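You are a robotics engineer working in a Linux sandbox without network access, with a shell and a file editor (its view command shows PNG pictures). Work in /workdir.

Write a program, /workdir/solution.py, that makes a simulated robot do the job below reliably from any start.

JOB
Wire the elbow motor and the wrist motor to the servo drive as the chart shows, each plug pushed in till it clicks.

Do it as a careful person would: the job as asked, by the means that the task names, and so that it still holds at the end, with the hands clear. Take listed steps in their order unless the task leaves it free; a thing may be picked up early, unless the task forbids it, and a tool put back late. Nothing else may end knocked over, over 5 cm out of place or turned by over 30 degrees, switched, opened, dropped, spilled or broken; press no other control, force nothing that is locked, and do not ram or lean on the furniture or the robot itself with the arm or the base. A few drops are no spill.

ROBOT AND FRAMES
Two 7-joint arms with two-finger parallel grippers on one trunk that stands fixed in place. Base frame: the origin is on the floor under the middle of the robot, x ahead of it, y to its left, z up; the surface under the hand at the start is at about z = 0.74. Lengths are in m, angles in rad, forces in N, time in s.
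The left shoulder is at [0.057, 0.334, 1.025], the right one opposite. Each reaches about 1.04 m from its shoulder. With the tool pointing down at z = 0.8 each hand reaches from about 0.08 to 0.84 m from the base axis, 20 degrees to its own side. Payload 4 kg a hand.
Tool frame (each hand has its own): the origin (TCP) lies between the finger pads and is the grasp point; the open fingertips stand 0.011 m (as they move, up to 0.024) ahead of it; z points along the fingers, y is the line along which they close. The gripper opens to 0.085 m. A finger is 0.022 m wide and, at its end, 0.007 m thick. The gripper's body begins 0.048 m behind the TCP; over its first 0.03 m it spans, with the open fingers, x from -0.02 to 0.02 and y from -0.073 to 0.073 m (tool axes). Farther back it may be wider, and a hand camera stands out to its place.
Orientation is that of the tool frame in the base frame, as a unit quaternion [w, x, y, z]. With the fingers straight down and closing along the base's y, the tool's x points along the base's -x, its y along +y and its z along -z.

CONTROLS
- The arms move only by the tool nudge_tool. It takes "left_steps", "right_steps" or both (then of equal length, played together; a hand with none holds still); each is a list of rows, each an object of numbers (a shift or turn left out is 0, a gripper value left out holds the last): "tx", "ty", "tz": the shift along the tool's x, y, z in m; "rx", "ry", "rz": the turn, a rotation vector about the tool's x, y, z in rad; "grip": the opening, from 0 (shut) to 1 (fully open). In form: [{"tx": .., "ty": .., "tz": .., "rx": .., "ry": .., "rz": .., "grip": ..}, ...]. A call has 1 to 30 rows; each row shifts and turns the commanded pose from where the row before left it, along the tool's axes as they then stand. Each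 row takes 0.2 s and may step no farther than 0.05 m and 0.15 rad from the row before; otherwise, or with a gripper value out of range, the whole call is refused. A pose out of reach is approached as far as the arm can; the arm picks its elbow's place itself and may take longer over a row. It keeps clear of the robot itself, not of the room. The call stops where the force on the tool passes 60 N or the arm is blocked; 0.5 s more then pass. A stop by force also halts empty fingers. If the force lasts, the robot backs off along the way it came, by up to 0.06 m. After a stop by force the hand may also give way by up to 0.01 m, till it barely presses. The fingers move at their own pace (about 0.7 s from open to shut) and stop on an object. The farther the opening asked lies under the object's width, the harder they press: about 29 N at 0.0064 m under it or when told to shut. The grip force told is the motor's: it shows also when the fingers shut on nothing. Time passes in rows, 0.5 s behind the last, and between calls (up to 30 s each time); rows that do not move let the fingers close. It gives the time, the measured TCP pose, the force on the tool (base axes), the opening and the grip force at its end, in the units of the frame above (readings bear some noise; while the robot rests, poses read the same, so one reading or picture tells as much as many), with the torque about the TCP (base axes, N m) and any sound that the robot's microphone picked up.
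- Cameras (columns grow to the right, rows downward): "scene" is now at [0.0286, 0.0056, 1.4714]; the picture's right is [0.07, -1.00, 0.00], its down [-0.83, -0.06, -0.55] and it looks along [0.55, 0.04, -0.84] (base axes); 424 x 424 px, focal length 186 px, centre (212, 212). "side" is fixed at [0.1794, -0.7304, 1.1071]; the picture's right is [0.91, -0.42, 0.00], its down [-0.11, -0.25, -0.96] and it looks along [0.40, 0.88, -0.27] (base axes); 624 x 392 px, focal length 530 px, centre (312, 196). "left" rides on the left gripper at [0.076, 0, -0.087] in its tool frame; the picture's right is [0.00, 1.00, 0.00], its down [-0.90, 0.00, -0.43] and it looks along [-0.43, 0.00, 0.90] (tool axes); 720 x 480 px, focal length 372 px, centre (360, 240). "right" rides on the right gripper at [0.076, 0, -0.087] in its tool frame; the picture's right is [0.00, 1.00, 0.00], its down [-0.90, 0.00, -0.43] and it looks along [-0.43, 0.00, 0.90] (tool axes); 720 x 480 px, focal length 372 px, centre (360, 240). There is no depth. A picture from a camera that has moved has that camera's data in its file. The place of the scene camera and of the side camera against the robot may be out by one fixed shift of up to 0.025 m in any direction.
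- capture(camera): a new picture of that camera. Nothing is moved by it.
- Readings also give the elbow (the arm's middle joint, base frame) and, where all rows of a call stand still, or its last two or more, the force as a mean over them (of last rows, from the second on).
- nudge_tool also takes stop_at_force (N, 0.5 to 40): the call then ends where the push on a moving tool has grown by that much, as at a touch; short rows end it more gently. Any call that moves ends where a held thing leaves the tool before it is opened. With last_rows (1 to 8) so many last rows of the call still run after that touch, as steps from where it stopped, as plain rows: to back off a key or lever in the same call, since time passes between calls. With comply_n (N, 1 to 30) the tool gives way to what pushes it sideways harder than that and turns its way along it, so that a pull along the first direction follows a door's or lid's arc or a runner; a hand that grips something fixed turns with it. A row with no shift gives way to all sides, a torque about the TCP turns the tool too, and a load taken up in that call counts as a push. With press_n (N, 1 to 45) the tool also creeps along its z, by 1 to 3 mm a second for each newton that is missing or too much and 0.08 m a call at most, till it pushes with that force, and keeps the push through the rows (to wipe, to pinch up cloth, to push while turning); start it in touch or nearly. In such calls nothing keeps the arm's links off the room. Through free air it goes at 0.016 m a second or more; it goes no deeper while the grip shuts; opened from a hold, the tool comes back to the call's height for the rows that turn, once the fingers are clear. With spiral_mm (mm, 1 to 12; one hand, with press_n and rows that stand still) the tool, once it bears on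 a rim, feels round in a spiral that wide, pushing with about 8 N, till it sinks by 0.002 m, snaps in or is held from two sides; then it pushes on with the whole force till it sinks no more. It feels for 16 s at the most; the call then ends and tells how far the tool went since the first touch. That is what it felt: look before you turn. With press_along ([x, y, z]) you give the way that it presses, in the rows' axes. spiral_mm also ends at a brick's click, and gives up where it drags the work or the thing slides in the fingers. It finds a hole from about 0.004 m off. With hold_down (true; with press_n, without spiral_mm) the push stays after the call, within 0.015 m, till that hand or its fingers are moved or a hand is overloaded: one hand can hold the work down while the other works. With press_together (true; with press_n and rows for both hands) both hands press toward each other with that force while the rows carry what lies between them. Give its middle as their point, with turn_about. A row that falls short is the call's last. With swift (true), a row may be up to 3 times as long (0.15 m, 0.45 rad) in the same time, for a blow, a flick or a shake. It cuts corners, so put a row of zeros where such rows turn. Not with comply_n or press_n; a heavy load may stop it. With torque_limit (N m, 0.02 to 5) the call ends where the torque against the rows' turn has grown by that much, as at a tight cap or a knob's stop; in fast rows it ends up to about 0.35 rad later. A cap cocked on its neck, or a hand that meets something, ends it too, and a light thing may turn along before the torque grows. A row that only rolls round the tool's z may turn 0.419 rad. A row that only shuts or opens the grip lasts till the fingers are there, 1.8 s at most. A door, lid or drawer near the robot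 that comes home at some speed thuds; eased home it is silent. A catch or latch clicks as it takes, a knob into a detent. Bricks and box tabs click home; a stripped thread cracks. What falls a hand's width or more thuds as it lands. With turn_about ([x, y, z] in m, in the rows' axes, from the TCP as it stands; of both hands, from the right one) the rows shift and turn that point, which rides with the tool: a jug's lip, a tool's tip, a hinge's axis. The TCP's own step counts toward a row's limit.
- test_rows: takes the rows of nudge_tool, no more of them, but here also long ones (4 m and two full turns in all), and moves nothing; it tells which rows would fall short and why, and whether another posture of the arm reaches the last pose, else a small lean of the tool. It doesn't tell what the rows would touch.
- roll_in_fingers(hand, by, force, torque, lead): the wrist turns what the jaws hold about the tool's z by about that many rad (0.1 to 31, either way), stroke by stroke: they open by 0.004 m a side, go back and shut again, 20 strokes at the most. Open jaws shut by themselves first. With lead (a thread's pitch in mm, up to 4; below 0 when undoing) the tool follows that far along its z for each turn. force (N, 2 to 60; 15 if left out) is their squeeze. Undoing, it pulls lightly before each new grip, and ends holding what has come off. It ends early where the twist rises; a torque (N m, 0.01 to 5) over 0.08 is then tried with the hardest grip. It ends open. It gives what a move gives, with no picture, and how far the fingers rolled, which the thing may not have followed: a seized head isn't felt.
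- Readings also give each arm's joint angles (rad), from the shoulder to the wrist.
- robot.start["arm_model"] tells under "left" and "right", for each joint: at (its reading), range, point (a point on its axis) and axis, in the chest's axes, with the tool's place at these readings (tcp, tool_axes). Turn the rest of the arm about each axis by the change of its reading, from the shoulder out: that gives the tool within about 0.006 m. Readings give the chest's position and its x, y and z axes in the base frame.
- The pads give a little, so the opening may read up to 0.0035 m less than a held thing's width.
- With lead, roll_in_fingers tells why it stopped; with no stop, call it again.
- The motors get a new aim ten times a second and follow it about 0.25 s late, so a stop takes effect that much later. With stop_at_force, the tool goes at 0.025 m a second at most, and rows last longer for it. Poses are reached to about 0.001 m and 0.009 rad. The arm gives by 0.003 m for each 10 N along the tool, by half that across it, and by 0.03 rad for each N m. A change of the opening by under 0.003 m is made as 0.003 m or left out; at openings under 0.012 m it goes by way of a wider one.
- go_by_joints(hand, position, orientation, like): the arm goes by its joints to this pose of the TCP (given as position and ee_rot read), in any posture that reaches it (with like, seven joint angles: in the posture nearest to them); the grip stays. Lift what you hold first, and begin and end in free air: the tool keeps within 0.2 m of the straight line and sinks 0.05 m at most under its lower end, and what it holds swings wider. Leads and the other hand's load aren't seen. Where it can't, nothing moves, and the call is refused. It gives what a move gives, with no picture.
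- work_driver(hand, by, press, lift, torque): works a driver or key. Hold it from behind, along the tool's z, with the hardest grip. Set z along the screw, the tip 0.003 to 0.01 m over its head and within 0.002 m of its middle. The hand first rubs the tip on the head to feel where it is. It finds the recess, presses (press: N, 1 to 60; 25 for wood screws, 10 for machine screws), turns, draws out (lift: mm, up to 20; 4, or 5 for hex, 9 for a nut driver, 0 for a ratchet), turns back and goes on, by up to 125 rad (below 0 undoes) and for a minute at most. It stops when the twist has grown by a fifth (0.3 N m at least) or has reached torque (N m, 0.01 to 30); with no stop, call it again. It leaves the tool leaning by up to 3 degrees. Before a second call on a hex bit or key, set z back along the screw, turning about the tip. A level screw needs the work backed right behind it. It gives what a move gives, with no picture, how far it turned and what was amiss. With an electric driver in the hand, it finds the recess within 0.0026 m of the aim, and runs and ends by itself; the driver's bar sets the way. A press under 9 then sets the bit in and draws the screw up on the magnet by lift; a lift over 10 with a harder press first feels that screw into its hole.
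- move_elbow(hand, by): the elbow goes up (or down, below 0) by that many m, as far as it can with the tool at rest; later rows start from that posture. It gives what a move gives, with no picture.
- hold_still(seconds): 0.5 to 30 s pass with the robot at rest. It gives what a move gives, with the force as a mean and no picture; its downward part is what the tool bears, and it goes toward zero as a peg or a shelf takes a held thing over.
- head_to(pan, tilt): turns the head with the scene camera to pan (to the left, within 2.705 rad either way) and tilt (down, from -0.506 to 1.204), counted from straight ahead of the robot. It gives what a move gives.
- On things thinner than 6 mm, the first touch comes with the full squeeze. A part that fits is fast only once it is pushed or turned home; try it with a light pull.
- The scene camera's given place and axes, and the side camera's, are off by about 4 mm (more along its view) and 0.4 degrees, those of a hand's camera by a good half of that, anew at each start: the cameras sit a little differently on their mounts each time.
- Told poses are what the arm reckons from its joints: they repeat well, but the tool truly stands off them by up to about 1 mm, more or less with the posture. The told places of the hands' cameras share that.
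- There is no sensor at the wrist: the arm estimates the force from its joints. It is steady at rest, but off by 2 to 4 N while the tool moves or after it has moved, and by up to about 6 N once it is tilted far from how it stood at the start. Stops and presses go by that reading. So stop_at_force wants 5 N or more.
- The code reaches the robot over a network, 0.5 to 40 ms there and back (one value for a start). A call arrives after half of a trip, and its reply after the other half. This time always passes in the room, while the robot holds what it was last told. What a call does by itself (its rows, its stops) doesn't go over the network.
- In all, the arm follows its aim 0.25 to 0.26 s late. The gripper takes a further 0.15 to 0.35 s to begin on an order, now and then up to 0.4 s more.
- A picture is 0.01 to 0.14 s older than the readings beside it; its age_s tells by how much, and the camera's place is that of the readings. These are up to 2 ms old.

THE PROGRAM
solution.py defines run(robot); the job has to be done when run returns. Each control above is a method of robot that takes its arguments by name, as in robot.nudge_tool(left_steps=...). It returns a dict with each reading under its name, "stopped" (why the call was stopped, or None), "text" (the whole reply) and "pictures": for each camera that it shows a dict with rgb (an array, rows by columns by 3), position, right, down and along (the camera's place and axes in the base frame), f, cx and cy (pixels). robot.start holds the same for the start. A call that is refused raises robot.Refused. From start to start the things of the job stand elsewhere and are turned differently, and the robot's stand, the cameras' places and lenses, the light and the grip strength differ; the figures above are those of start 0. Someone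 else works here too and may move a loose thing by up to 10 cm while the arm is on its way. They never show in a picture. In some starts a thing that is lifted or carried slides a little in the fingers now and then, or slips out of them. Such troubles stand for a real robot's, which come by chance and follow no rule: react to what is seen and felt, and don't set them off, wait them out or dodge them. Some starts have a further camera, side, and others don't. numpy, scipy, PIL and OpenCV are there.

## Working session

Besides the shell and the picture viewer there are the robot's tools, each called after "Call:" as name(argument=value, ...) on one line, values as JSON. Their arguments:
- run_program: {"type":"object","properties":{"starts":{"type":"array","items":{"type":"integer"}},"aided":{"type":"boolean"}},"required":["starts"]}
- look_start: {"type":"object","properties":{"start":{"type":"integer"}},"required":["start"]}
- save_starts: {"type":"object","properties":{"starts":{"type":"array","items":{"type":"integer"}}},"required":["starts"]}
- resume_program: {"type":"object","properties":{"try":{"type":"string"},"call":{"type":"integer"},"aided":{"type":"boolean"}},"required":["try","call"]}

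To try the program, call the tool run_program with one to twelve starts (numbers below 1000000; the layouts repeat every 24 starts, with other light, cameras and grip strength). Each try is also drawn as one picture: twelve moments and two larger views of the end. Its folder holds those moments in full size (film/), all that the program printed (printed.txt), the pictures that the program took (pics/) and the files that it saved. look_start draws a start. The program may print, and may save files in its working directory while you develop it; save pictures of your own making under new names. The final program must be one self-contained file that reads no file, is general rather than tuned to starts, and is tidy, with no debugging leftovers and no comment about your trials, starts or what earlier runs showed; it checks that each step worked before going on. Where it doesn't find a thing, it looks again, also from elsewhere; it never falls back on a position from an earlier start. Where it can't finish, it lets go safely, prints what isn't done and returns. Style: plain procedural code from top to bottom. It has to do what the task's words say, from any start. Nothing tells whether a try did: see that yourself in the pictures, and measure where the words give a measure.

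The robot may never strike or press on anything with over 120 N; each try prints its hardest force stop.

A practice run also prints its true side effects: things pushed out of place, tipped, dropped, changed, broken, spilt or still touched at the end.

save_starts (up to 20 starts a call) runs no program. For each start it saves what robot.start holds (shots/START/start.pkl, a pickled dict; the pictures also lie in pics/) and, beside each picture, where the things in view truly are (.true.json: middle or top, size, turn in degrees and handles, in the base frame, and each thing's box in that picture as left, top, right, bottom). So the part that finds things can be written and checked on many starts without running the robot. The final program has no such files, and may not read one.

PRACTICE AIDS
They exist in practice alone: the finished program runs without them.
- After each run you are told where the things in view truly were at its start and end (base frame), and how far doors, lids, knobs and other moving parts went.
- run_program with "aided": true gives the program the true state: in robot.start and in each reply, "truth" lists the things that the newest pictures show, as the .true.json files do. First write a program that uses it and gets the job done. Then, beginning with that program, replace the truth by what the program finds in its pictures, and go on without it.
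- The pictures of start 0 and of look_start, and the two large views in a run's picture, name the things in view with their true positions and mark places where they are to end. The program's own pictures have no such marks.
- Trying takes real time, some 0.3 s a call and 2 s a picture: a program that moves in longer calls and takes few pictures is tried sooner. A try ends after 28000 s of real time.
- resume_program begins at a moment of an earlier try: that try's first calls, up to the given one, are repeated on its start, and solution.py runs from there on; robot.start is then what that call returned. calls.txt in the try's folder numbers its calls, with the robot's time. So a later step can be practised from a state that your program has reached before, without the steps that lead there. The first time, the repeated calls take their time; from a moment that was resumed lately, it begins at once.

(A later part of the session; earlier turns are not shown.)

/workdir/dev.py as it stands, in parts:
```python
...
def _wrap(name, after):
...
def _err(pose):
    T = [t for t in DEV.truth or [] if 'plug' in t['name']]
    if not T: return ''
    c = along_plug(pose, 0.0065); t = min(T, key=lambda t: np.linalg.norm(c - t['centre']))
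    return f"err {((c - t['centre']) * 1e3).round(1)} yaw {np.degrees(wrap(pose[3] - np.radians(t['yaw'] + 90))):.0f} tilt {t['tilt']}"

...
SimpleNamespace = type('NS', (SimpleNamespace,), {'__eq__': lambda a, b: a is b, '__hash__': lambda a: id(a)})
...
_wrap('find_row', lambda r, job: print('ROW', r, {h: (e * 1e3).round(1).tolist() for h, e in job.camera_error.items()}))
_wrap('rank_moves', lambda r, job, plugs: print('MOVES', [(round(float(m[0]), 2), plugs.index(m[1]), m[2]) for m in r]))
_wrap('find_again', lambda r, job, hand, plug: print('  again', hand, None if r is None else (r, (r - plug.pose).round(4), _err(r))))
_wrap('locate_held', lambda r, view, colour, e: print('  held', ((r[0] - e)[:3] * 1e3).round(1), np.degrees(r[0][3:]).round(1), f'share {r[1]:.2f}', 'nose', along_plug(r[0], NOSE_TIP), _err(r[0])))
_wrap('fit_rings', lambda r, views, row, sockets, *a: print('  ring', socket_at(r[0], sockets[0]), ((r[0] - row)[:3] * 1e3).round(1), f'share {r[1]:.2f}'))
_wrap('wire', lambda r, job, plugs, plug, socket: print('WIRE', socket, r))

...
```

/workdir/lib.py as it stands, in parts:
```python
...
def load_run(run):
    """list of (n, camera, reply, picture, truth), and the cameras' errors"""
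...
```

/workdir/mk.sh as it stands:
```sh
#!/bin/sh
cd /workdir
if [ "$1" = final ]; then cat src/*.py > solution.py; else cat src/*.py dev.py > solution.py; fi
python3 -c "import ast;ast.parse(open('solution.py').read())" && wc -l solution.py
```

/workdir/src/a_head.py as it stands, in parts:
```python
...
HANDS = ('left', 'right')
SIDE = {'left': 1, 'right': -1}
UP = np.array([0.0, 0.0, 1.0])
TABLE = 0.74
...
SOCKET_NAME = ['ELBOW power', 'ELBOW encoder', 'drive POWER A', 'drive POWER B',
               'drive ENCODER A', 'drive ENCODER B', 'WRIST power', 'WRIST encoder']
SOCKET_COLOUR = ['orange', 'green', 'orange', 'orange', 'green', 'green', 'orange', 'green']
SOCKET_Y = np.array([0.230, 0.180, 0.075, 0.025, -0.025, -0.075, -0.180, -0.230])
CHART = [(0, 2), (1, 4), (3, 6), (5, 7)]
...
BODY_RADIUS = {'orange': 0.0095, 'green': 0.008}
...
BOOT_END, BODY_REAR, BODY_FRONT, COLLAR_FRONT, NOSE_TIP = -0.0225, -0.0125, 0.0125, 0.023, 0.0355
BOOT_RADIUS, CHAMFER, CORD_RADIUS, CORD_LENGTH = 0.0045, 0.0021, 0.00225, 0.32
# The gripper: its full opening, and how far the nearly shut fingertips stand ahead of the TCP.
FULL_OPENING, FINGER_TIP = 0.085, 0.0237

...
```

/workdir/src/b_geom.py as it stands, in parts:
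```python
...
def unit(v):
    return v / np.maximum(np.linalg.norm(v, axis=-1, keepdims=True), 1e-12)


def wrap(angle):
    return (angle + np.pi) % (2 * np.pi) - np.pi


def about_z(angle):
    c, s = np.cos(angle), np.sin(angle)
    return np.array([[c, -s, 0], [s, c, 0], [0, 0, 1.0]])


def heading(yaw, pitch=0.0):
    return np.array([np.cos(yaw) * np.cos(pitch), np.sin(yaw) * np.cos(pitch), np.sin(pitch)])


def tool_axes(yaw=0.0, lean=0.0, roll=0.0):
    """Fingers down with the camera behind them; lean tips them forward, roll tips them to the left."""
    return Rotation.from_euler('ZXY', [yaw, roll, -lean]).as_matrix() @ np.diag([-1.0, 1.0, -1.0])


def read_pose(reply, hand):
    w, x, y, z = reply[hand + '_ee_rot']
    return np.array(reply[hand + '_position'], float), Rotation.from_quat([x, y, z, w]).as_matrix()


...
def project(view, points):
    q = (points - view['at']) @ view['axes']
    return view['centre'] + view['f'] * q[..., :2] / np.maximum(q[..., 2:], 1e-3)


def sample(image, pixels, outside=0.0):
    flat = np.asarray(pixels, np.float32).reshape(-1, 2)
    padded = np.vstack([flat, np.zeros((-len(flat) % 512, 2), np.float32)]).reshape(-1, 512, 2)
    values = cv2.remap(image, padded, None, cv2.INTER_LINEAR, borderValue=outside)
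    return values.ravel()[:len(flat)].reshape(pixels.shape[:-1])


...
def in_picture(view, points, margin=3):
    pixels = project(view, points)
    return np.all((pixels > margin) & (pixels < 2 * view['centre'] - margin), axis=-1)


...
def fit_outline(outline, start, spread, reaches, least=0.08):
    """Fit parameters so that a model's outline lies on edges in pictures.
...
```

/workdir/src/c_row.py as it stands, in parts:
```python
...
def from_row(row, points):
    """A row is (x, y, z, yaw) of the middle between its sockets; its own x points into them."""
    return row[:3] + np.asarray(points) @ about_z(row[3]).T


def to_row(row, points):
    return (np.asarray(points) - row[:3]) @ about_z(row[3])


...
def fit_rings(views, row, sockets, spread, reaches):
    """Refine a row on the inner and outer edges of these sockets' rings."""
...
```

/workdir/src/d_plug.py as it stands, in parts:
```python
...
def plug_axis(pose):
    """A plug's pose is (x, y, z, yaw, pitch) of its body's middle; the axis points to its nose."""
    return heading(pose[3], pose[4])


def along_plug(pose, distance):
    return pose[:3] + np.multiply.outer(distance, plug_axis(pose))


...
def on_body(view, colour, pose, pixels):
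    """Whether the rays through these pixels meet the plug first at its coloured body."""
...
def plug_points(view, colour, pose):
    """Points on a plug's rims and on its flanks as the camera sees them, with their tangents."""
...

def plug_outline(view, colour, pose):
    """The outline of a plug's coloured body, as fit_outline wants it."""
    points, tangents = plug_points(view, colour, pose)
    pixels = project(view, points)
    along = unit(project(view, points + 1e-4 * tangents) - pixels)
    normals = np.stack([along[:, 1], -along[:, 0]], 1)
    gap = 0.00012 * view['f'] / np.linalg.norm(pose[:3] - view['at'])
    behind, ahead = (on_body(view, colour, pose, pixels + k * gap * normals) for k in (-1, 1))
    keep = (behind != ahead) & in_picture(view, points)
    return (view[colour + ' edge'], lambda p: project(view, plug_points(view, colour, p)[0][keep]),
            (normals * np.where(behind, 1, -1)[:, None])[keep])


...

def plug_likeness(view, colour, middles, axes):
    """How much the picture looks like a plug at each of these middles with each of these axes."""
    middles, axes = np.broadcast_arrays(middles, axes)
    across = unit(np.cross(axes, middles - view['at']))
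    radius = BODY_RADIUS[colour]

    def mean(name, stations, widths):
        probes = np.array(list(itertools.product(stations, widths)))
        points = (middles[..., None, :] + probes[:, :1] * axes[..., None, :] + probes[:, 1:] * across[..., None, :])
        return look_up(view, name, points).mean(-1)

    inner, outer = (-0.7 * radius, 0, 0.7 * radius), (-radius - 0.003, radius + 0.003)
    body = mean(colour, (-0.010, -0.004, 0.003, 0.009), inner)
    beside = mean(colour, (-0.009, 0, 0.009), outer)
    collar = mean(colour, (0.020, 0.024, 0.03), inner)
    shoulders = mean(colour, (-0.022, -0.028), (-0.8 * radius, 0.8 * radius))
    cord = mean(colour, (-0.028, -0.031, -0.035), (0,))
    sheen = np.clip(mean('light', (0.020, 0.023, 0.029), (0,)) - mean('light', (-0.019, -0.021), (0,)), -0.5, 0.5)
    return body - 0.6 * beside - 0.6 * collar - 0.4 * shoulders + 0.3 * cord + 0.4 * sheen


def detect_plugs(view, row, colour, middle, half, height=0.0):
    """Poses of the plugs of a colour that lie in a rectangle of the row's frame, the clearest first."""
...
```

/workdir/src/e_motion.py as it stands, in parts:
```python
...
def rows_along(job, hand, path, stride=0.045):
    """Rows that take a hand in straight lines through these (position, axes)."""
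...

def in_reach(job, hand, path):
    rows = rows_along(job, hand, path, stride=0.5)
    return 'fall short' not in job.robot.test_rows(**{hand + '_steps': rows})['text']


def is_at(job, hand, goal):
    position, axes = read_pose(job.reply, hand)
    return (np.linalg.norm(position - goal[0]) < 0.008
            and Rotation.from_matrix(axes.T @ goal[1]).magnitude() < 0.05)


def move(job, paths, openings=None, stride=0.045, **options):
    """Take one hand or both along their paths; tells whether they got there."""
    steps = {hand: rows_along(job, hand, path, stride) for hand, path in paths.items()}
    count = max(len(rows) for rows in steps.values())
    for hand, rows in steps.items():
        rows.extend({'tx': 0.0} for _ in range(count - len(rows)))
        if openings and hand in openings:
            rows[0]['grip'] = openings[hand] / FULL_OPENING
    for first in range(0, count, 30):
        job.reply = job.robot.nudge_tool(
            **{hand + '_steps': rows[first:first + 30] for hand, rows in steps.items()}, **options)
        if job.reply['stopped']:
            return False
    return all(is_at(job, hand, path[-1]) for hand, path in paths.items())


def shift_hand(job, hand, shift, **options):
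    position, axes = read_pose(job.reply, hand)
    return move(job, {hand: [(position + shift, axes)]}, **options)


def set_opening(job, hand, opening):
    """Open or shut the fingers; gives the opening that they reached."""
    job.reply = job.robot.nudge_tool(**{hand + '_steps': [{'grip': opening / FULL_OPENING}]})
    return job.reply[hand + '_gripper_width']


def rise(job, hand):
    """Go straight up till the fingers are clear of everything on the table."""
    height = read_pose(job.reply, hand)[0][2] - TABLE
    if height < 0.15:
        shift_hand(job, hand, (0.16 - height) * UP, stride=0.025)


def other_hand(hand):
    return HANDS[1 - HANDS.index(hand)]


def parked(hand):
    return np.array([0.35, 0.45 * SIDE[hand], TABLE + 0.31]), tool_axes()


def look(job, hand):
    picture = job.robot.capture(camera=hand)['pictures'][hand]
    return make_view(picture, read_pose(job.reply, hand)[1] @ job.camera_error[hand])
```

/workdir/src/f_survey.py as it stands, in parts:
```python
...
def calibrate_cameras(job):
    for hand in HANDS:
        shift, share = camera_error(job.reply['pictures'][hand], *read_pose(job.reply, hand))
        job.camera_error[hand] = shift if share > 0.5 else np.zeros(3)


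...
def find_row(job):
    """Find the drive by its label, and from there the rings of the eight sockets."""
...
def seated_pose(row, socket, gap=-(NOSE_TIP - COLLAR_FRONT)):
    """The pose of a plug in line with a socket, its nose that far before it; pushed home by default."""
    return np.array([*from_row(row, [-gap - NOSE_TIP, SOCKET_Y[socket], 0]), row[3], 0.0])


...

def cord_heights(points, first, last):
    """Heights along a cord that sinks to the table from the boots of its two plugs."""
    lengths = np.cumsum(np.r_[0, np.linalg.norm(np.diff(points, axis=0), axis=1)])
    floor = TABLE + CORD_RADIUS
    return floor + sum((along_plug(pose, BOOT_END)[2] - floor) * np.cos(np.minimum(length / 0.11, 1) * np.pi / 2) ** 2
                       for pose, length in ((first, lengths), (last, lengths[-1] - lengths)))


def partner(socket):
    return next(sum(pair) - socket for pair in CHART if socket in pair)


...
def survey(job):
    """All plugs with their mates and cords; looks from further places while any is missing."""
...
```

View /workdir/runs/008_start9/s148.jpg

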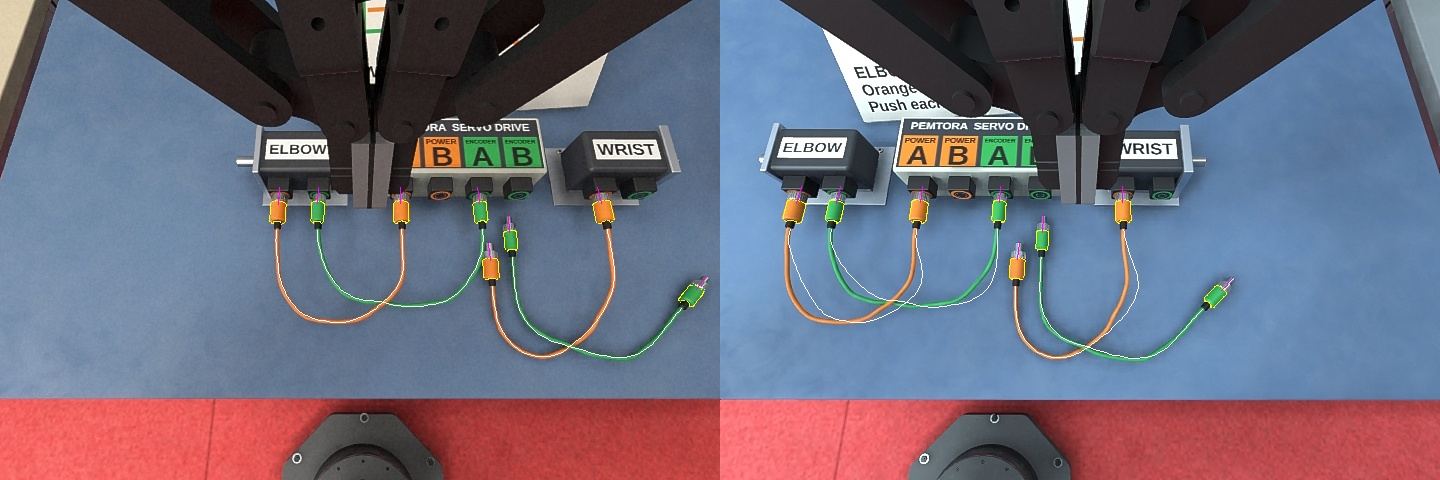

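```bash
cd /workdir && python3 - <<'EOF'
s=open('src/d_plug.py').read()
a=s.index('def plug_outline'); b=s.index('def plug_likeness')
s=s[:a]+'''def plug_outline(view, colour, pose, held=False):
    """The outline of a plug's coloured body, as fit_outline wants it. The pads hide a held plug's flanks."""
    points, tangents = plug_points(view, colour, pose)
    pixels = project(view, points)
    along = unit(project(view, points + 1e-4 * tangents) - pixels)
    normals = np.stack([along[:, 1], -along[:, 0]], 1)
    gap = 0.00012 * view['f'] / np.linalg.norm(pose[:3] - view['at'])
    behind, ahead = (on_body(view, colour, pose, pixels + k * gap * normals) for k in (-1, 1))
    keep = (behind != ahead) & in_picture(view, points)
    if held:
        keep &= np.abs((points - pose[:3]) @ heading(pose[3] + np.pi / 2)) < BODY_RADIUS[colour] - 0.0012
    return (view[colour + ' edge'], lambda p: project(view, plug_points(view, colour, p)[0][keep]),
            (normals * np.where(behind, 1, -1)[:, None])[keep])


def fit_plug(views, colour, pose, spread, reaches, held=False):
    return fit_outline(lambda now: [plug_outline(view, colour, now, held) for view in views], pose, spread, reaches)


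'''+s[b:]
open('src/d_plug.py','w').write(s)

s=open('src/f_survey.py').read()
a=s.index('def cord_heights'); b=s.index('def partner')
s=s[:a]+'''def cord_heights(points, first, last):
    """Heights along a springy cord that sags from the boots of its two plugs."""
    lengths = np.cumsum(np.r_[0, np.linalg.norm(np.diff(points, axis=0), axis=1)])
    heights = TABLE + CORD_RADIUS
    for pose, length in ((first, lengths), (last, lengths[-1] - lengths)):
        raised = max(along_plug(pose, BOOT_END)[2] - TABLE - CORD_RADIUS, 0.001)
        heights = heights + raised * np.cos(np.minimum(length / (1.15 * np.sqrt(raised)), 1) * np.pi / 2) ** 2
    return heights


'''+s[b:]
open('src/f_survey.py','w').write(s)

s=open('src/e_motion.py').read()
a=s.index('def in_reach'); b=s.index('def is_at')
s=s[:a]+'''def steps_along(job, paths, stride):
    """The arguments for nudge_tool or test_rows that play the hands' paths together."""
    steps = {hand + '_steps': rows_along(job, hand, path, stride) for hand, path in paths.items()}
    count = max(len(rows) for rows in steps.values())
    return {name: rows + [{'tx': 0.0} for _ in range(count - len(rows))] for name, rows in steps.items()}, count


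'''+s[b:]
a=s.index('def move('); b=s.index('def shift_hand')
s=s[:a]+'''def move(job, paths, openings=None, stride=0.045, **options):
    """Take one hand or both along their paths; tells whether they got there."""
    steps, count = steps_along(job, paths, stride)
    for hand, opening in (openings or {}).items():
        steps[hand + '_steps'][0]['grip'] = opening / FULL_OPENING
    for first in range(0, count, 30):
        job.reply = job.robot.nudge_tool(**{name: rows[first:first + 30] for name, rows in steps.items()}, **options)
        if job.reply['stopped']:
            return False
    return all(is_at(job, hand, path[-1]) for hand, path in paths.items())


'''+s[b:]
s=s.replace('''def look(job''','''def in_reach(job, hand, path):
    """Whether a hand can follow a path once the other one has gone out of its way."""
    wait = [read_pose(job.reply, hand)]
    steps, _ = steps_along(job, {hand: wait + path, other_hand(hand): [parked(other_hand(hand))]}, stride=1.0)
    return 'fall short' not in job.robot.test_rows(**steps)['text']


def look(job''')
open('src/e_motion.py','w').write(s)
EOF
cat > src/g_plan.py <<'EOF'
# ---------------------------------------------------------------- choosing the next move

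def balls(points, radius, soft=False):
    """Obstacles are rows of (x, y, z, radius, whether it yields to a touch from the side)."""
    return np.c_[points, np.broadcast_to(radius, len(points)), np.full(len(points), soft)]


def fixed_obstacles(row):
    """The tops of the housings, of the motor shafts and of the socket blocks."""
    tops = [((0.018, 0.09), (-0.255, 0.255), 0.036), ((0.045, 0.06), (-0.29, 0.29), 0.005)]
    tops += [((0, 0.018), (y - 0.014, y + 0.014), 0.014) for y in SOCKET_Y]
    points = [(x, y, z) for xs, ys, z in tops for x in np.linspace(*xs, 6)
              for y in np.linspace(*ys, int(np.ptp(ys) / 0.005) + 1)]
    return balls(from_row(row, points), 0.0)


def plug_obstacles(colour, pose):
    stations = np.linspace(BOOT_END + 0.003, NOSE_TIP - 0.003, 14)
    tapered = np.minimum(stations - BOOT_END, NOSE_TIP - stations) * 0.6 + 0.002
    return balls(along_plug(pose, stations), np.minimum(BODY_RADIUS[colour], tapered))


def obstacles_for(job, plugs, plug):
    """Everything on the table but this plug and its half of the cord."""
    parts = [fixed_obstacles(job.row)]
    for other in plugs:
        if other is not plug:
            parts.append(plug_obstacles(other.colour, other.pose))
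            if other.mate:
                parts.append(balls(other.cord[:len(other.cord) // 2 + 1], CORD_RADIUS, soft=True))
    return np.vstack(parts)


def wired_obstacles(row, socket):
    """The room that a lead will take once it joins this socket to its partner."""
    poses = [seated_pose(row, s) for s in (socket, partner(socket))]
    first, last = (along_plug(pose, BOOT_END) for pose in poses)
    depth = 0.45 * np.sqrt(CORD_LENGTH ** 2 - 1.35 * np.linalg.norm(last - first) ** 2)
    angles = np.linspace(0, np.pi, 70)[:, None]
    cord = first + (1 - np.cos(angles)) / 2 * (last - first) - np.sin(angles) * depth * heading(row[3])
    cord[:, 2] = cord_heights(cord, *poses)
    return np.vstack([plug_obstacles(SOCKET_COLOUR[socket], pose) for pose in poses]
                     + [balls(cord, CORD_RADIUS, soft=True)])


def hindrance(obstacles, position, yaw, opening):
    """How much is in the way of a gripper that comes straight down to this pose; from 1 on it is blocked."""
    local, radii, soft = (obstacles[:, :3] - position) @ about_z(yaw), obstacles[:, 3], obstacles[:, 4] > 0
    heights = local[:, 2] + FINGER_TIP + 0.5 * radii
    ahead = np.abs(local[:, 0]) - np.interp(heights, [0.03, 0.04, 0.075, 0.095], [0.011, 0.02, 0.02, 0.04])
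    aside = np.abs(local[:, 1]) - opening / 2
    thickness = np.interp(heights, [0, 0.012, 0.037, 0.05, 0.085], [0.007, 0.012, 0.02, 0.032, 0.05])
    hand_gaps = np.maximum.reduce([ahead, aside - thickness, -heights]) - radii
    tip_gaps = np.maximum.reduce([ahead, aside - 0.005, -heights]) - radii
    struck = np.interp(np.where(soft, tip_gaps, hand_gaps).min(), [-0.01, 0, 0.006], [2, 0.7, 0])
    brushed = np.interp(hand_gaps.min(), [-0.025, 0.003], [0.6, 0])
    return max(struck, brushed)


def grasp_position(colour, pose, station):
    """The TCP for a grasp, with the fingertips just off the table or just below the plug."""
    x, y, z = along_plug(pose, station)
    return np.array([x, y, max(TABLE + 0.0023, z - BODY_RADIUS[colour] - 0.001) + FINGER_TIP])


def best_grasp(obstacles, colour, pose):
    """(cost, station along the plug, opening) of the best grasp from above."""
    near = obstacles[np.argsort(np.linalg.norm(obstacles[:, :2] - pose[:2], axis=1))[:300]]
    options = []
    for station, spare in itertools.product((0, -0.005, 0.005), (0.016, 0.009)):
        opening = 2 * BODY_RADIUS[colour] + spare
        cost = hindrance(near, grasp_position(colour, pose, station), pose[3], opening)
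        options.append((cost + 30 * abs(station) + 10 * (0.016 - spare), station, opening))
    return min(options)


def best_tug(job, obstacles, plug):
    """(cost, TCP, yaw, shift) of the best pull on a plug's cord that brings the plug into the open."""
    options = [(np.inf, None, None, None)]
    for k in range(1, len(plug.cord) // 2 - 4, 2):
        point, tangent = plug.cord[k], plug.cord[k - 1] - plug.cord[k + 1]
        yaw = wrap(2 * np.arctan2(tangent[1], tangent[0])) / 2
        position = np.array([*point[:2], max(TABLE, point[2] - 0.009) + FINGER_TIP])
        grip_cost = hindrance(obstacles, position, yaw, TUG_OPENING)
        if grip_cost > 1:
            continue
        away = np.arctan2(*(point - plug.pose[:3])[1::-1])
        for turn, distance in itertools.product(np.radians([0, 30, -30, 60, -60, 90, -90]), (0.035, 0.06, 0.085)):
            shift = distance * heading(away + turn)
            pose = plug.pose + [*shift, 0, 0]
            slack = (len(plug.cord) - k) * 0.005 - np.linalg.norm(point + shift - plug.cord[-1])
            if -0.19 < to_row(job.row, pose[:3])[0] < -0.04 and (plug.mate.socket is None or slack > 0.04):
                on_way = max(hindrance(obstacles, position + part * shift, yaw, 0.005) for part in (0.33, 0.67, 1))
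                cost = grip_cost + on_way + 1.5 * best_grasp(obstacles, plug.colour, pose)[0]
                options.append((cost + 0.03 * k + (0.2 + 0.08 * k) * abs(turn) + 3 * distance, position, yaw, shift))
    return min(options, key=lambda option: option[0])


def socket_for(job, plugs, plug):
    """Where a loose plug is to go: its mate's partner socket, or else its own side of a free pair."""
    if plug.mate.socket is not None:
        return partner(plug.mate.socket)

    def leftness(p):
        return to_row(job.row, p.pose[:3])[1]

    pairs = [pair for pair in CHART if SOCKET_COLOUR[pair[0]] == plug.colour and not set(pair) & job.seated]
    rivals = [leftness(p) for p in plugs if p.colour == plug.colour and p is not plug and p is not plug.mate]
    middle = (leftness(plug) + leftness(plug.mate)) / 2
    pair = pairs[-1] if middle < np.mean(rivals or [0]) else pairs[0]
    return pair[0] if leftness(plug) > middle else pair[1]


def rank_moves(job, plugs):
    """(cost, plug, socket, whether it is blocked) for each loose plug, the best move first.

    Half-wired leads come first and inner sockets before outer ones, unless that would cover another plug.
    """
    loose = [plug for plug in plugs if plug.socket is None]
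    moves = []
    for plug in loose:
        if plug.mate:
            socket = socket_for(job, plugs, plug)
            grasp = best_grasp(obstacles_for(job, plugs, plug), plug.colour, plug.pose)[0]
            cost = min(grasp, 1) + 2 * (grasp >= 1) + job.failures[socket]
            wired = wired_obstacles(job.row, socket)
            for other in loose:
                if other is not plug and other is not plug.mate:
                    cost += 1.5 * min(best_grasp(wired, other.colour, other.pose)[0], 1)
            if plug.mate.socket is None:
                seated = plug_obstacles(plug.colour, seated_pose(job.row, socket))
                cost += 0.8 + 2 * abs(SOCKET_Y[socket]) + best_grasp(seated, plug.colour, plug.mate.pose)[0]
            moves.append((cost, plug, socket, grasp >= 1))
    return sorted(moves, key=lambda entry: entry[0])


EOF
cat > src/h_wire.py <<'EOF'
# ---------------------------------------------------------------- picking up and plugging in

def plug_frame(pose):
    return Rotation.from_euler('ZY', [pose[3], -pose[4]]).as_matrix()


def tool_for(hold, goal):
    """The tool pose that brings a held plug to a goal. A hold is the tool's pose and the plug's at one time."""
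    (position, axes), pose = hold
    turn = plug_frame(goal) @ plug_frame(pose).T
    return goal[:3] + turn @ (position - pose[:3]), turn @ axes


def held_pose(job, hand, hold):
    """Where the held plug is now, if it has kept its place in the fingers."""
    (position, axes), pose = hold
    new_position, new_axes = read_pose(job.reply, hand)
    turn = new_axes @ axes.T
    x, y, z = turn @ plug_axis(pose)
    return np.array([*(new_position + turn @ (pose[:3] - position)), np.arctan2(y, x), np.arcsin(z)])


def holds_plug(job, hand, colour):
    return abs(job.reply[hand + '_gripper_width'] - 2 * BODY_RADIUS[colour] + 0.001) < 0.003


def choose_hand(job, grasp, yaw, goal, goal_yaw):
    """The hand that reaches both the grasp and the goal, the nearer one if both do."""
    between = tool_axes((yaw + goal_yaw) / 2)
    path = [(grasp + 0.12 * UP, tool_axes(yaw / 2)), (grasp, tool_axes(yaw)),
            (goal + 0.04 * UP, between), (goal, tool_axes(goal_yaw))]
    for hand in sorted(HANDS, key=lambda h: -SIDE[h] * (grasp[1] + goal[1] + 0.05 * yaw)):
        if in_reach(job, hand, path):
            return hand
    return None


def hover(job, hand, position, yaw, opening):
    """Bring a hand over a place to grasp, and the other one out of its way."""
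    path = [(position + 0.135 * UP, tool_axes(yaw)), (position + 0.08 * UP, tool_axes(yaw))]
    return move(job, {hand: path, other_hand(hand): [parked(other_hand(hand))]}, {hand: opening})


def find_again(job, hand, plug):
    """A plug's pose from close by, or None if it no longer lies where it was seen."""
    view = look(job, hand)
    height = plug.pose[2] - TABLE - BODY_RADIUS[plug.colour]
    for pose in detect_plugs(view, job.row, plug.colour, to_row(job.row, plug.pose[:3])[:2], (0.012, 0.012), height):
        pose, share = fit_plug([view], plug.colour, pose, [0.004, 0.004, 0.002, 0.2, 0.1], (5, 3, 2))
        moved, turned = np.linalg.norm(pose[:2] - plug.pose[:2]), abs(wrap(pose[3] - plug.pose[3]))
        if share > 0.3 and moved < 0.01 and turned < 0.35:
            return pose
    return None


def take(job, hand, position, yaw):
    """Come down on a place, feeling for anything in the way, and shut the fingers."""
    axes = tool_axes(yaw)
    move(job, {hand: [(position + 0.06 * UP, axes)]})
    move(job, {hand: [(position, axes)]}, stride=0.02, stop_at_force=10)
    if read_pose(job.reply, hand)[0][2] > position[2] + 0.004:
        return False
    set_opening(job, hand, 0.0)
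    return True


def let_go(job, hand):
    if job.reply[hand + '_grasp_force'] > 5:
        set_opening(job, hand, job.reply[hand + '_gripper_width'] + 0.014)
    rise(job, hand)


def tug(job, plugs, plug):
    """Pull a plug that can't be grasped into the open by its cord."""
    _, position, yaw, shift = best_tug(job, obstacles_for(job, plugs, plug), plug)
    hand = None if position is None else choose_hand(job, position, yaw, position + shift, yaw)
    if hand is None or not hover(job, hand, position, yaw, TUG_OPENING):
        return
    if take(job, hand, position, yaw) and job.reply[hand + '_gripper_width'] > 0.001:
        shift_hand(job, hand, 0.004 * UP)
        shift_hand(job, hand, shift, stride=0.02, stop_at_force=8)
    let_go(job, hand)


def way_out(job, obstacles, colour, pose):
    """Poses by which a plug comes out from under what is over its nose, and up in front of the housings."""
    for back in np.arange(0, 0.061, 0.005):
        front = along_plug(pose, np.linspace(BODY_FRONT, NOSE_TIP, 6) - back)
        gaps = np.linalg.norm(obstacles[:, None, :2] - front[:, :2], axis=-1).min(1) - obstacles[:, 3]
        if not np.any((gaps < BODY_RADIUS[colour] + 0.002) & (obstacles[:, 2] > pose[2])):
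            break
    low = np.array([*along_plug(pose, -back) + 0.002 * UP, *pose[3:]])
    high = np.array([*low[:2], TABLE + 0.075, *pose[3:]])
    beyond = max(to_row(job.row, high[:3])[0] + 0.05, 0)
    return [low, high] + [high - [*(beyond * heading(job.row[3])), 0, 0]] * bool(beyond)


def locate_held(view, colour, expected):
    """The pose of the plug in the fingers, which may have slid or tipped there."""
    best = (-np.inf, expected)
    for pitch in np.arange(-0.6, 0.61, 0.1):
        tipped = expected + [0, 0, 0, 0, pitch]
        image, place, normals = plug_outline(view, colour, tipped, held=True)
        for ahead, up in itertools.product(np.arange(-0.014, 0.0141, 0.001), (-0.004, 0, 0.004)):
            pose = tipped + [*(ahead * heading(expected[3]) + up * UP), 0, 0]
            pixels = place(pose)
            contrast = sample(image, pixels - 3 * normals) - sample(image, pixels + 3 * normals)
            score = np.clip(contrast, -0.4, 0.4).mean() - 0.05 * abs(pitch) - 5 * abs(up)
            if score > best[0]:
                best = (score, pose)
    return fit_plug([view], colour, best[1], [0.005, 0.004, 0.005, 0.02, 0.15], (5, 3, 2, 2), held=True)


def line_up(job, hand, socket, hold):
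    """Bring the held plug in line with its socket by sight. Gives the hold and the row as seen, or None."""
    colour, row = SOCKET_COLOUR[socket], job.row
    for _ in range(4):
        if not holds_plug(job, hand, colour):
            return None
        view = look(job, hand)
        pose, share = locate_held(view, colour, held_pose(job, hand, hold))
        if share < 0.4:
            return None
        hold = (read_pose(job.reply, hand), pose)
        seen_row, share = fit_rings([view], row, [socket], [0.002, 0.003, 0.001, 1e-5], (6, 3, 2, 2))
        row = seen_row if share > 0.25 else row
        goal = seated_pose(row, socket, gap=0.012)
        if np.linalg.norm(along_plug(pose, NOSE_TIP) - along_plug(goal, NOSE_TIP)) < 0.005 and abs(pose[4]) < 0.1:
            return hold, row
        move(job, {hand: [tool_for(hold, goal)]}, stride=0.02)
    return None


def push_home(job, hand, row, depth):
    """Push straight on, ever harder, till the plug clicks, then ease off. Tells whether it clicked."""
    along, clicked = heading(row[3]), False
    start, pushed, strain = read_pose(job.reply, hand)[0], 0.0, 0.0
    while not clicked and strain < 0.017:
        step = max(depth - pushed, 0.004)
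        shift_hand(job, hand, step * along, stride=0.005)
        clicked, pushed = 'snap' in job.reply.get('heard', ''), pushed + step
        strain = pushed - (read_pose(job.reply, hand)[0] - start) @ along
        if job.reply['stopped'] or pushed > depth + 0.025:
            break
    if not job.reply['stopped']:
        shift_hand(job, hand, -max(strain - 0.001, 0) * along)
    return clicked


def plug_in(job, hand, socket, hold, row):
    """Set the nose of the lined-up plug into its socket, feeling for the hole if need be, and push it home."""
    def nose_depth():
        return to_row(row, along_plug(held_pose(job, hand, hold), NOSE_TIP))[0]

    move(job, {hand: [tool_for(hold, seated_pose(row, socket, gap=0.003))]})
    move(job, {hand: [tool_for(hold, seated_pose(row, socket, gap=-0.005))]}, stride=0.005)
    if nose_depth() < 0.0018:
        along = read_pose(job.reply, hand)[1].T @ heading(row[3])
        job.reply = job.robot.nudge_tool(**{hand + '_steps': [{'tx': 0.0}] * 3},
                                         press_n=10, press_along=along.tolist(), spiral_mm=4)
        if 'snap' in job.reply.get('heard', ''):
            return True
    return nose_depth() > 0.0018 and push_home(job, hand, row, NOSE_TIP - COLLAR_FRONT - nose_depth())


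def wire(job, plugs, plug, socket):
    """Pick a plug up and plug it into a socket, or else lay it down again. Tells whether it clicked."""
    colour, obstacles = plug.colour, obstacles_for(job, plugs, plug)
    _, station, opening = best_grasp(obstacles, colour, plug.pose)
    grasp = grasp_position(colour, plug.pose, station)
    hand = choose_hand(job, grasp, plug.pose[3], seated_pose(job.row, socket)[:3] + 0.018 * UP, job.row[3])
    if hand is None or not hover(job, hand, grasp, plug.pose[3], opening):
        return False
    pose = find_again(job, hand, plug)
    if pose is None:
        return False
    clicked = False
    if take(job, hand, grasp_position(colour, pose, station), pose[3]) and holds_plug(job, hand, colour):
        pose = np.array([*pose[:2], max(pose[2], TABLE + BODY_RADIUS[colour]), pose[3], 0.0])
        hold, before = (read_pose(job.reply, hand), pose), seated_pose(job.row, socket, gap=0.012)
        way = way_out(job, obstacles, colour, pose) + [before + [0, 0, 0.025, 0, 0], before]
        path = [tool_for(hold, goal) for goal in way]
        if move(job, {hand: path}, stride=0.02):
            for _ in range(3):
                lined_up = line_up(job, hand, socket, hold)
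                if lined_up is None:
                    break
                hold, row = lined_up
                clicked = plug_in(job, hand, socket, hold, row)
                if clicked:
                    break
                shift_hand(job, hand, -0.015 * heading(row[3]), stride=0.005)
                move(job, {hand: [tool_for(hold, before)]})
            if not clicked and holds_plug(job, hand, colour):
                move(job, {hand: path[-2:0:-1]}, stride=0.02)
                move(job, {hand: path[:1]}, stride=0.02, stop_at_force=8)
    let_go(job, hand)
    return clicked


EOF
cat > src/z_run.py <<'EOF'
# ---------------------------------------------------------------- the job

def wire_all(job):
    calibrate_cameras(job)
    job.row = find_row(job)
    for _ in range(16):
        if len(job.seated) == len(SOCKET_Y):
            return
        plugs = survey(job)
        moves = rank_moves(job, plugs)
        if not moves:
            raise RuntimeError('the remaining plugs were not found')
        _, plug, socket, blocked = moves[0]
        if blocked:
            tug(job, plugs, plug)
        elif wire(job, plugs, plug, socket):
            job.seated.add(socket)
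        else:
            job.failures[socket] += 1
        for hand in HANDS:
            rise(job, hand)


def run(robot):
    job = SimpleNamespace(robot=robot, reply=robot.start, camera_error={}, row=None, seated=set(),
                          failures=[0] * len(SOCKET_Y))
    try:
        wire_all(job)
    except (RuntimeError, robot.Refused) as trouble:
        print('Stopped:', trouble)
    survey(job)
    for socket, name in enumerate(SOCKET_NAME):
        if socket not in job.seated:
            print('Not plugged in:', name)
EOF
sed -i 's/^FULL_OPENING, FINGER_TIP = 0.085, 0.0237/FULL_OPENING, FINGER_TIP = 0.085, 0.0237\nTUG_OPENING = 0.022/' src/a_head.py
python3 - <<'EOF'
s=open('/workdir/dev.py').read()
s=s.replace("plugs.index(m[1]), m[2])","plugs.index(m[1]), m[2]) + ('B',) * bool(m[3])")
s=s.replace("_wrap('wire',","_wrap('best_tug', lambda r, *a: print('  TUG', r))\n_wrap('wire',")
s=s.replace("""(r, (r - plug.pose).round(4), _err(r))))""","""f'{r} d {((r - plug.pose)[:3] * 1e3).round(1)} {_err(r)}'))""")
open('/workdir/dev.py','w').write(s)
EOF
cat >> t10.py <<'EOF'
for p in plugs: t=time.time(); print(best_tug(job,obstacles_for(job,plugs,p),p),time.time()-t)
EOF
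python3 t10.py | tail -18; ./mk.sh
```

```text
3.101313591003418
orange [ 0.7144  0.4859  0.7493 -0.0372 -0.    ] [2] (np.float64(0.0), 0, 0.035)
orange [ 0.5341 -0.0364  0.7484  0.1466  0.0252] [3] (np.float64(0.0), 0, 0.035)
orange [ 0.7073  0.3298  0.7481 -0.0556  0.0092] [0] (np.float64(2.0), 0, 0.035)
orange [0.5309 0.1129 0.7489 0.0609 0.0368] [1] (np.float64(0.0), 0, 0.035)
green [ 0.6272  0.1579  0.7473 -0.0504  0.0131] [7] (np.float64(0.0), 0, 0.032)
green [ 0.5955 -0.1948  0.7453 -0.0417  0.0133] [6] (np.float64(0.0), 0, 0.032)
green [ 0.5885 -0.3501  0.7479 -0.0332  0.005 ] [5] (np.float64(0.0), 0, 0.032)
green [ 0.6191  0.0021  0.7471 -0.0555  0.0377] [4] (np.float64(0.0), 0, 0.032)
[(np.float64(2.002919839086705), [3], 3), (np.float64(2.3129198390867067), [1], 6), (np.float64(2.35), [7], 4), (np.float64(2.66), [4], 1), (np.float64(2.8722233225448863), [5], 5), (np.float64(3.1822233225448864), [6], 7), (np.float64(4.26), [0], 0), (np.float64(6.95), [2], 2)] 3.1413590908050537
(np.float64(0.28500000000000003), array([0.687 , 0.4869, 0.764 ]), np.float64(-0.05080681207282112), array([-0.0849,  0.0033,  0.    ])) 0.015362977981567383
(np.float64(0.135), array([ 0.5074, -0.0405,  0.7637]), np.float64(0.15236010908229813), array([-0.0346, -0.0053,  0.    ])) 0.11320805549621582
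(np.float64(0.46499999999999997), array([0.6512, 0.3303, 0.7637]), np.float64(-0.07604043636342217), array([-0.085 ,  0.0009,  0.    ])) 0.020214080810546875
(np.float64(1.3384217471008697), array([0.464 , 0.1074, 0.7637]), np.float64(0.2413931010871848), array([-0.015 , -0.0316,  0.    ])) 0.08575892448425293
(np.float64(0.135), array([0.5997, 0.1593, 0.7637]), np.float64(-0.05053660290821038), array([-0.035 ,  0.0018,  0.    ])) 0.1131894588470459
(np.float64(0.135), array([ 0.5685, -0.1936,  0.7637]), np.float64(-0.04964727147810155), array([-0.035 ,  0.0016,  0.    ])) 0.15737676620483398
(np.float64(0.135), array([ 0.561 , -0.3492,  0.7637]), np.float64(-0.06967820990020135), array([-0.035 ,  0.0011,  0.    ])) 0.1561284065246582
(np.float64(0.24000000000000002), array([0.5913, 0.0041, 0.7637]), np.float64(-0.11460015592010242), array([-0.0349,  0.0024,  0.    ])) 0.15268850326538086
1072 solution.py
```

```bash
cd /workdir && sed -i 's/if -0.19 < to_row(job.row, pose\[:3\])\[0\] < -0.04 and/if to_row(job.row, pose[:3])[0] > -0.19 and/' src/g_plan.py && ./mk.sh
```

```text
1072 solution.py
```

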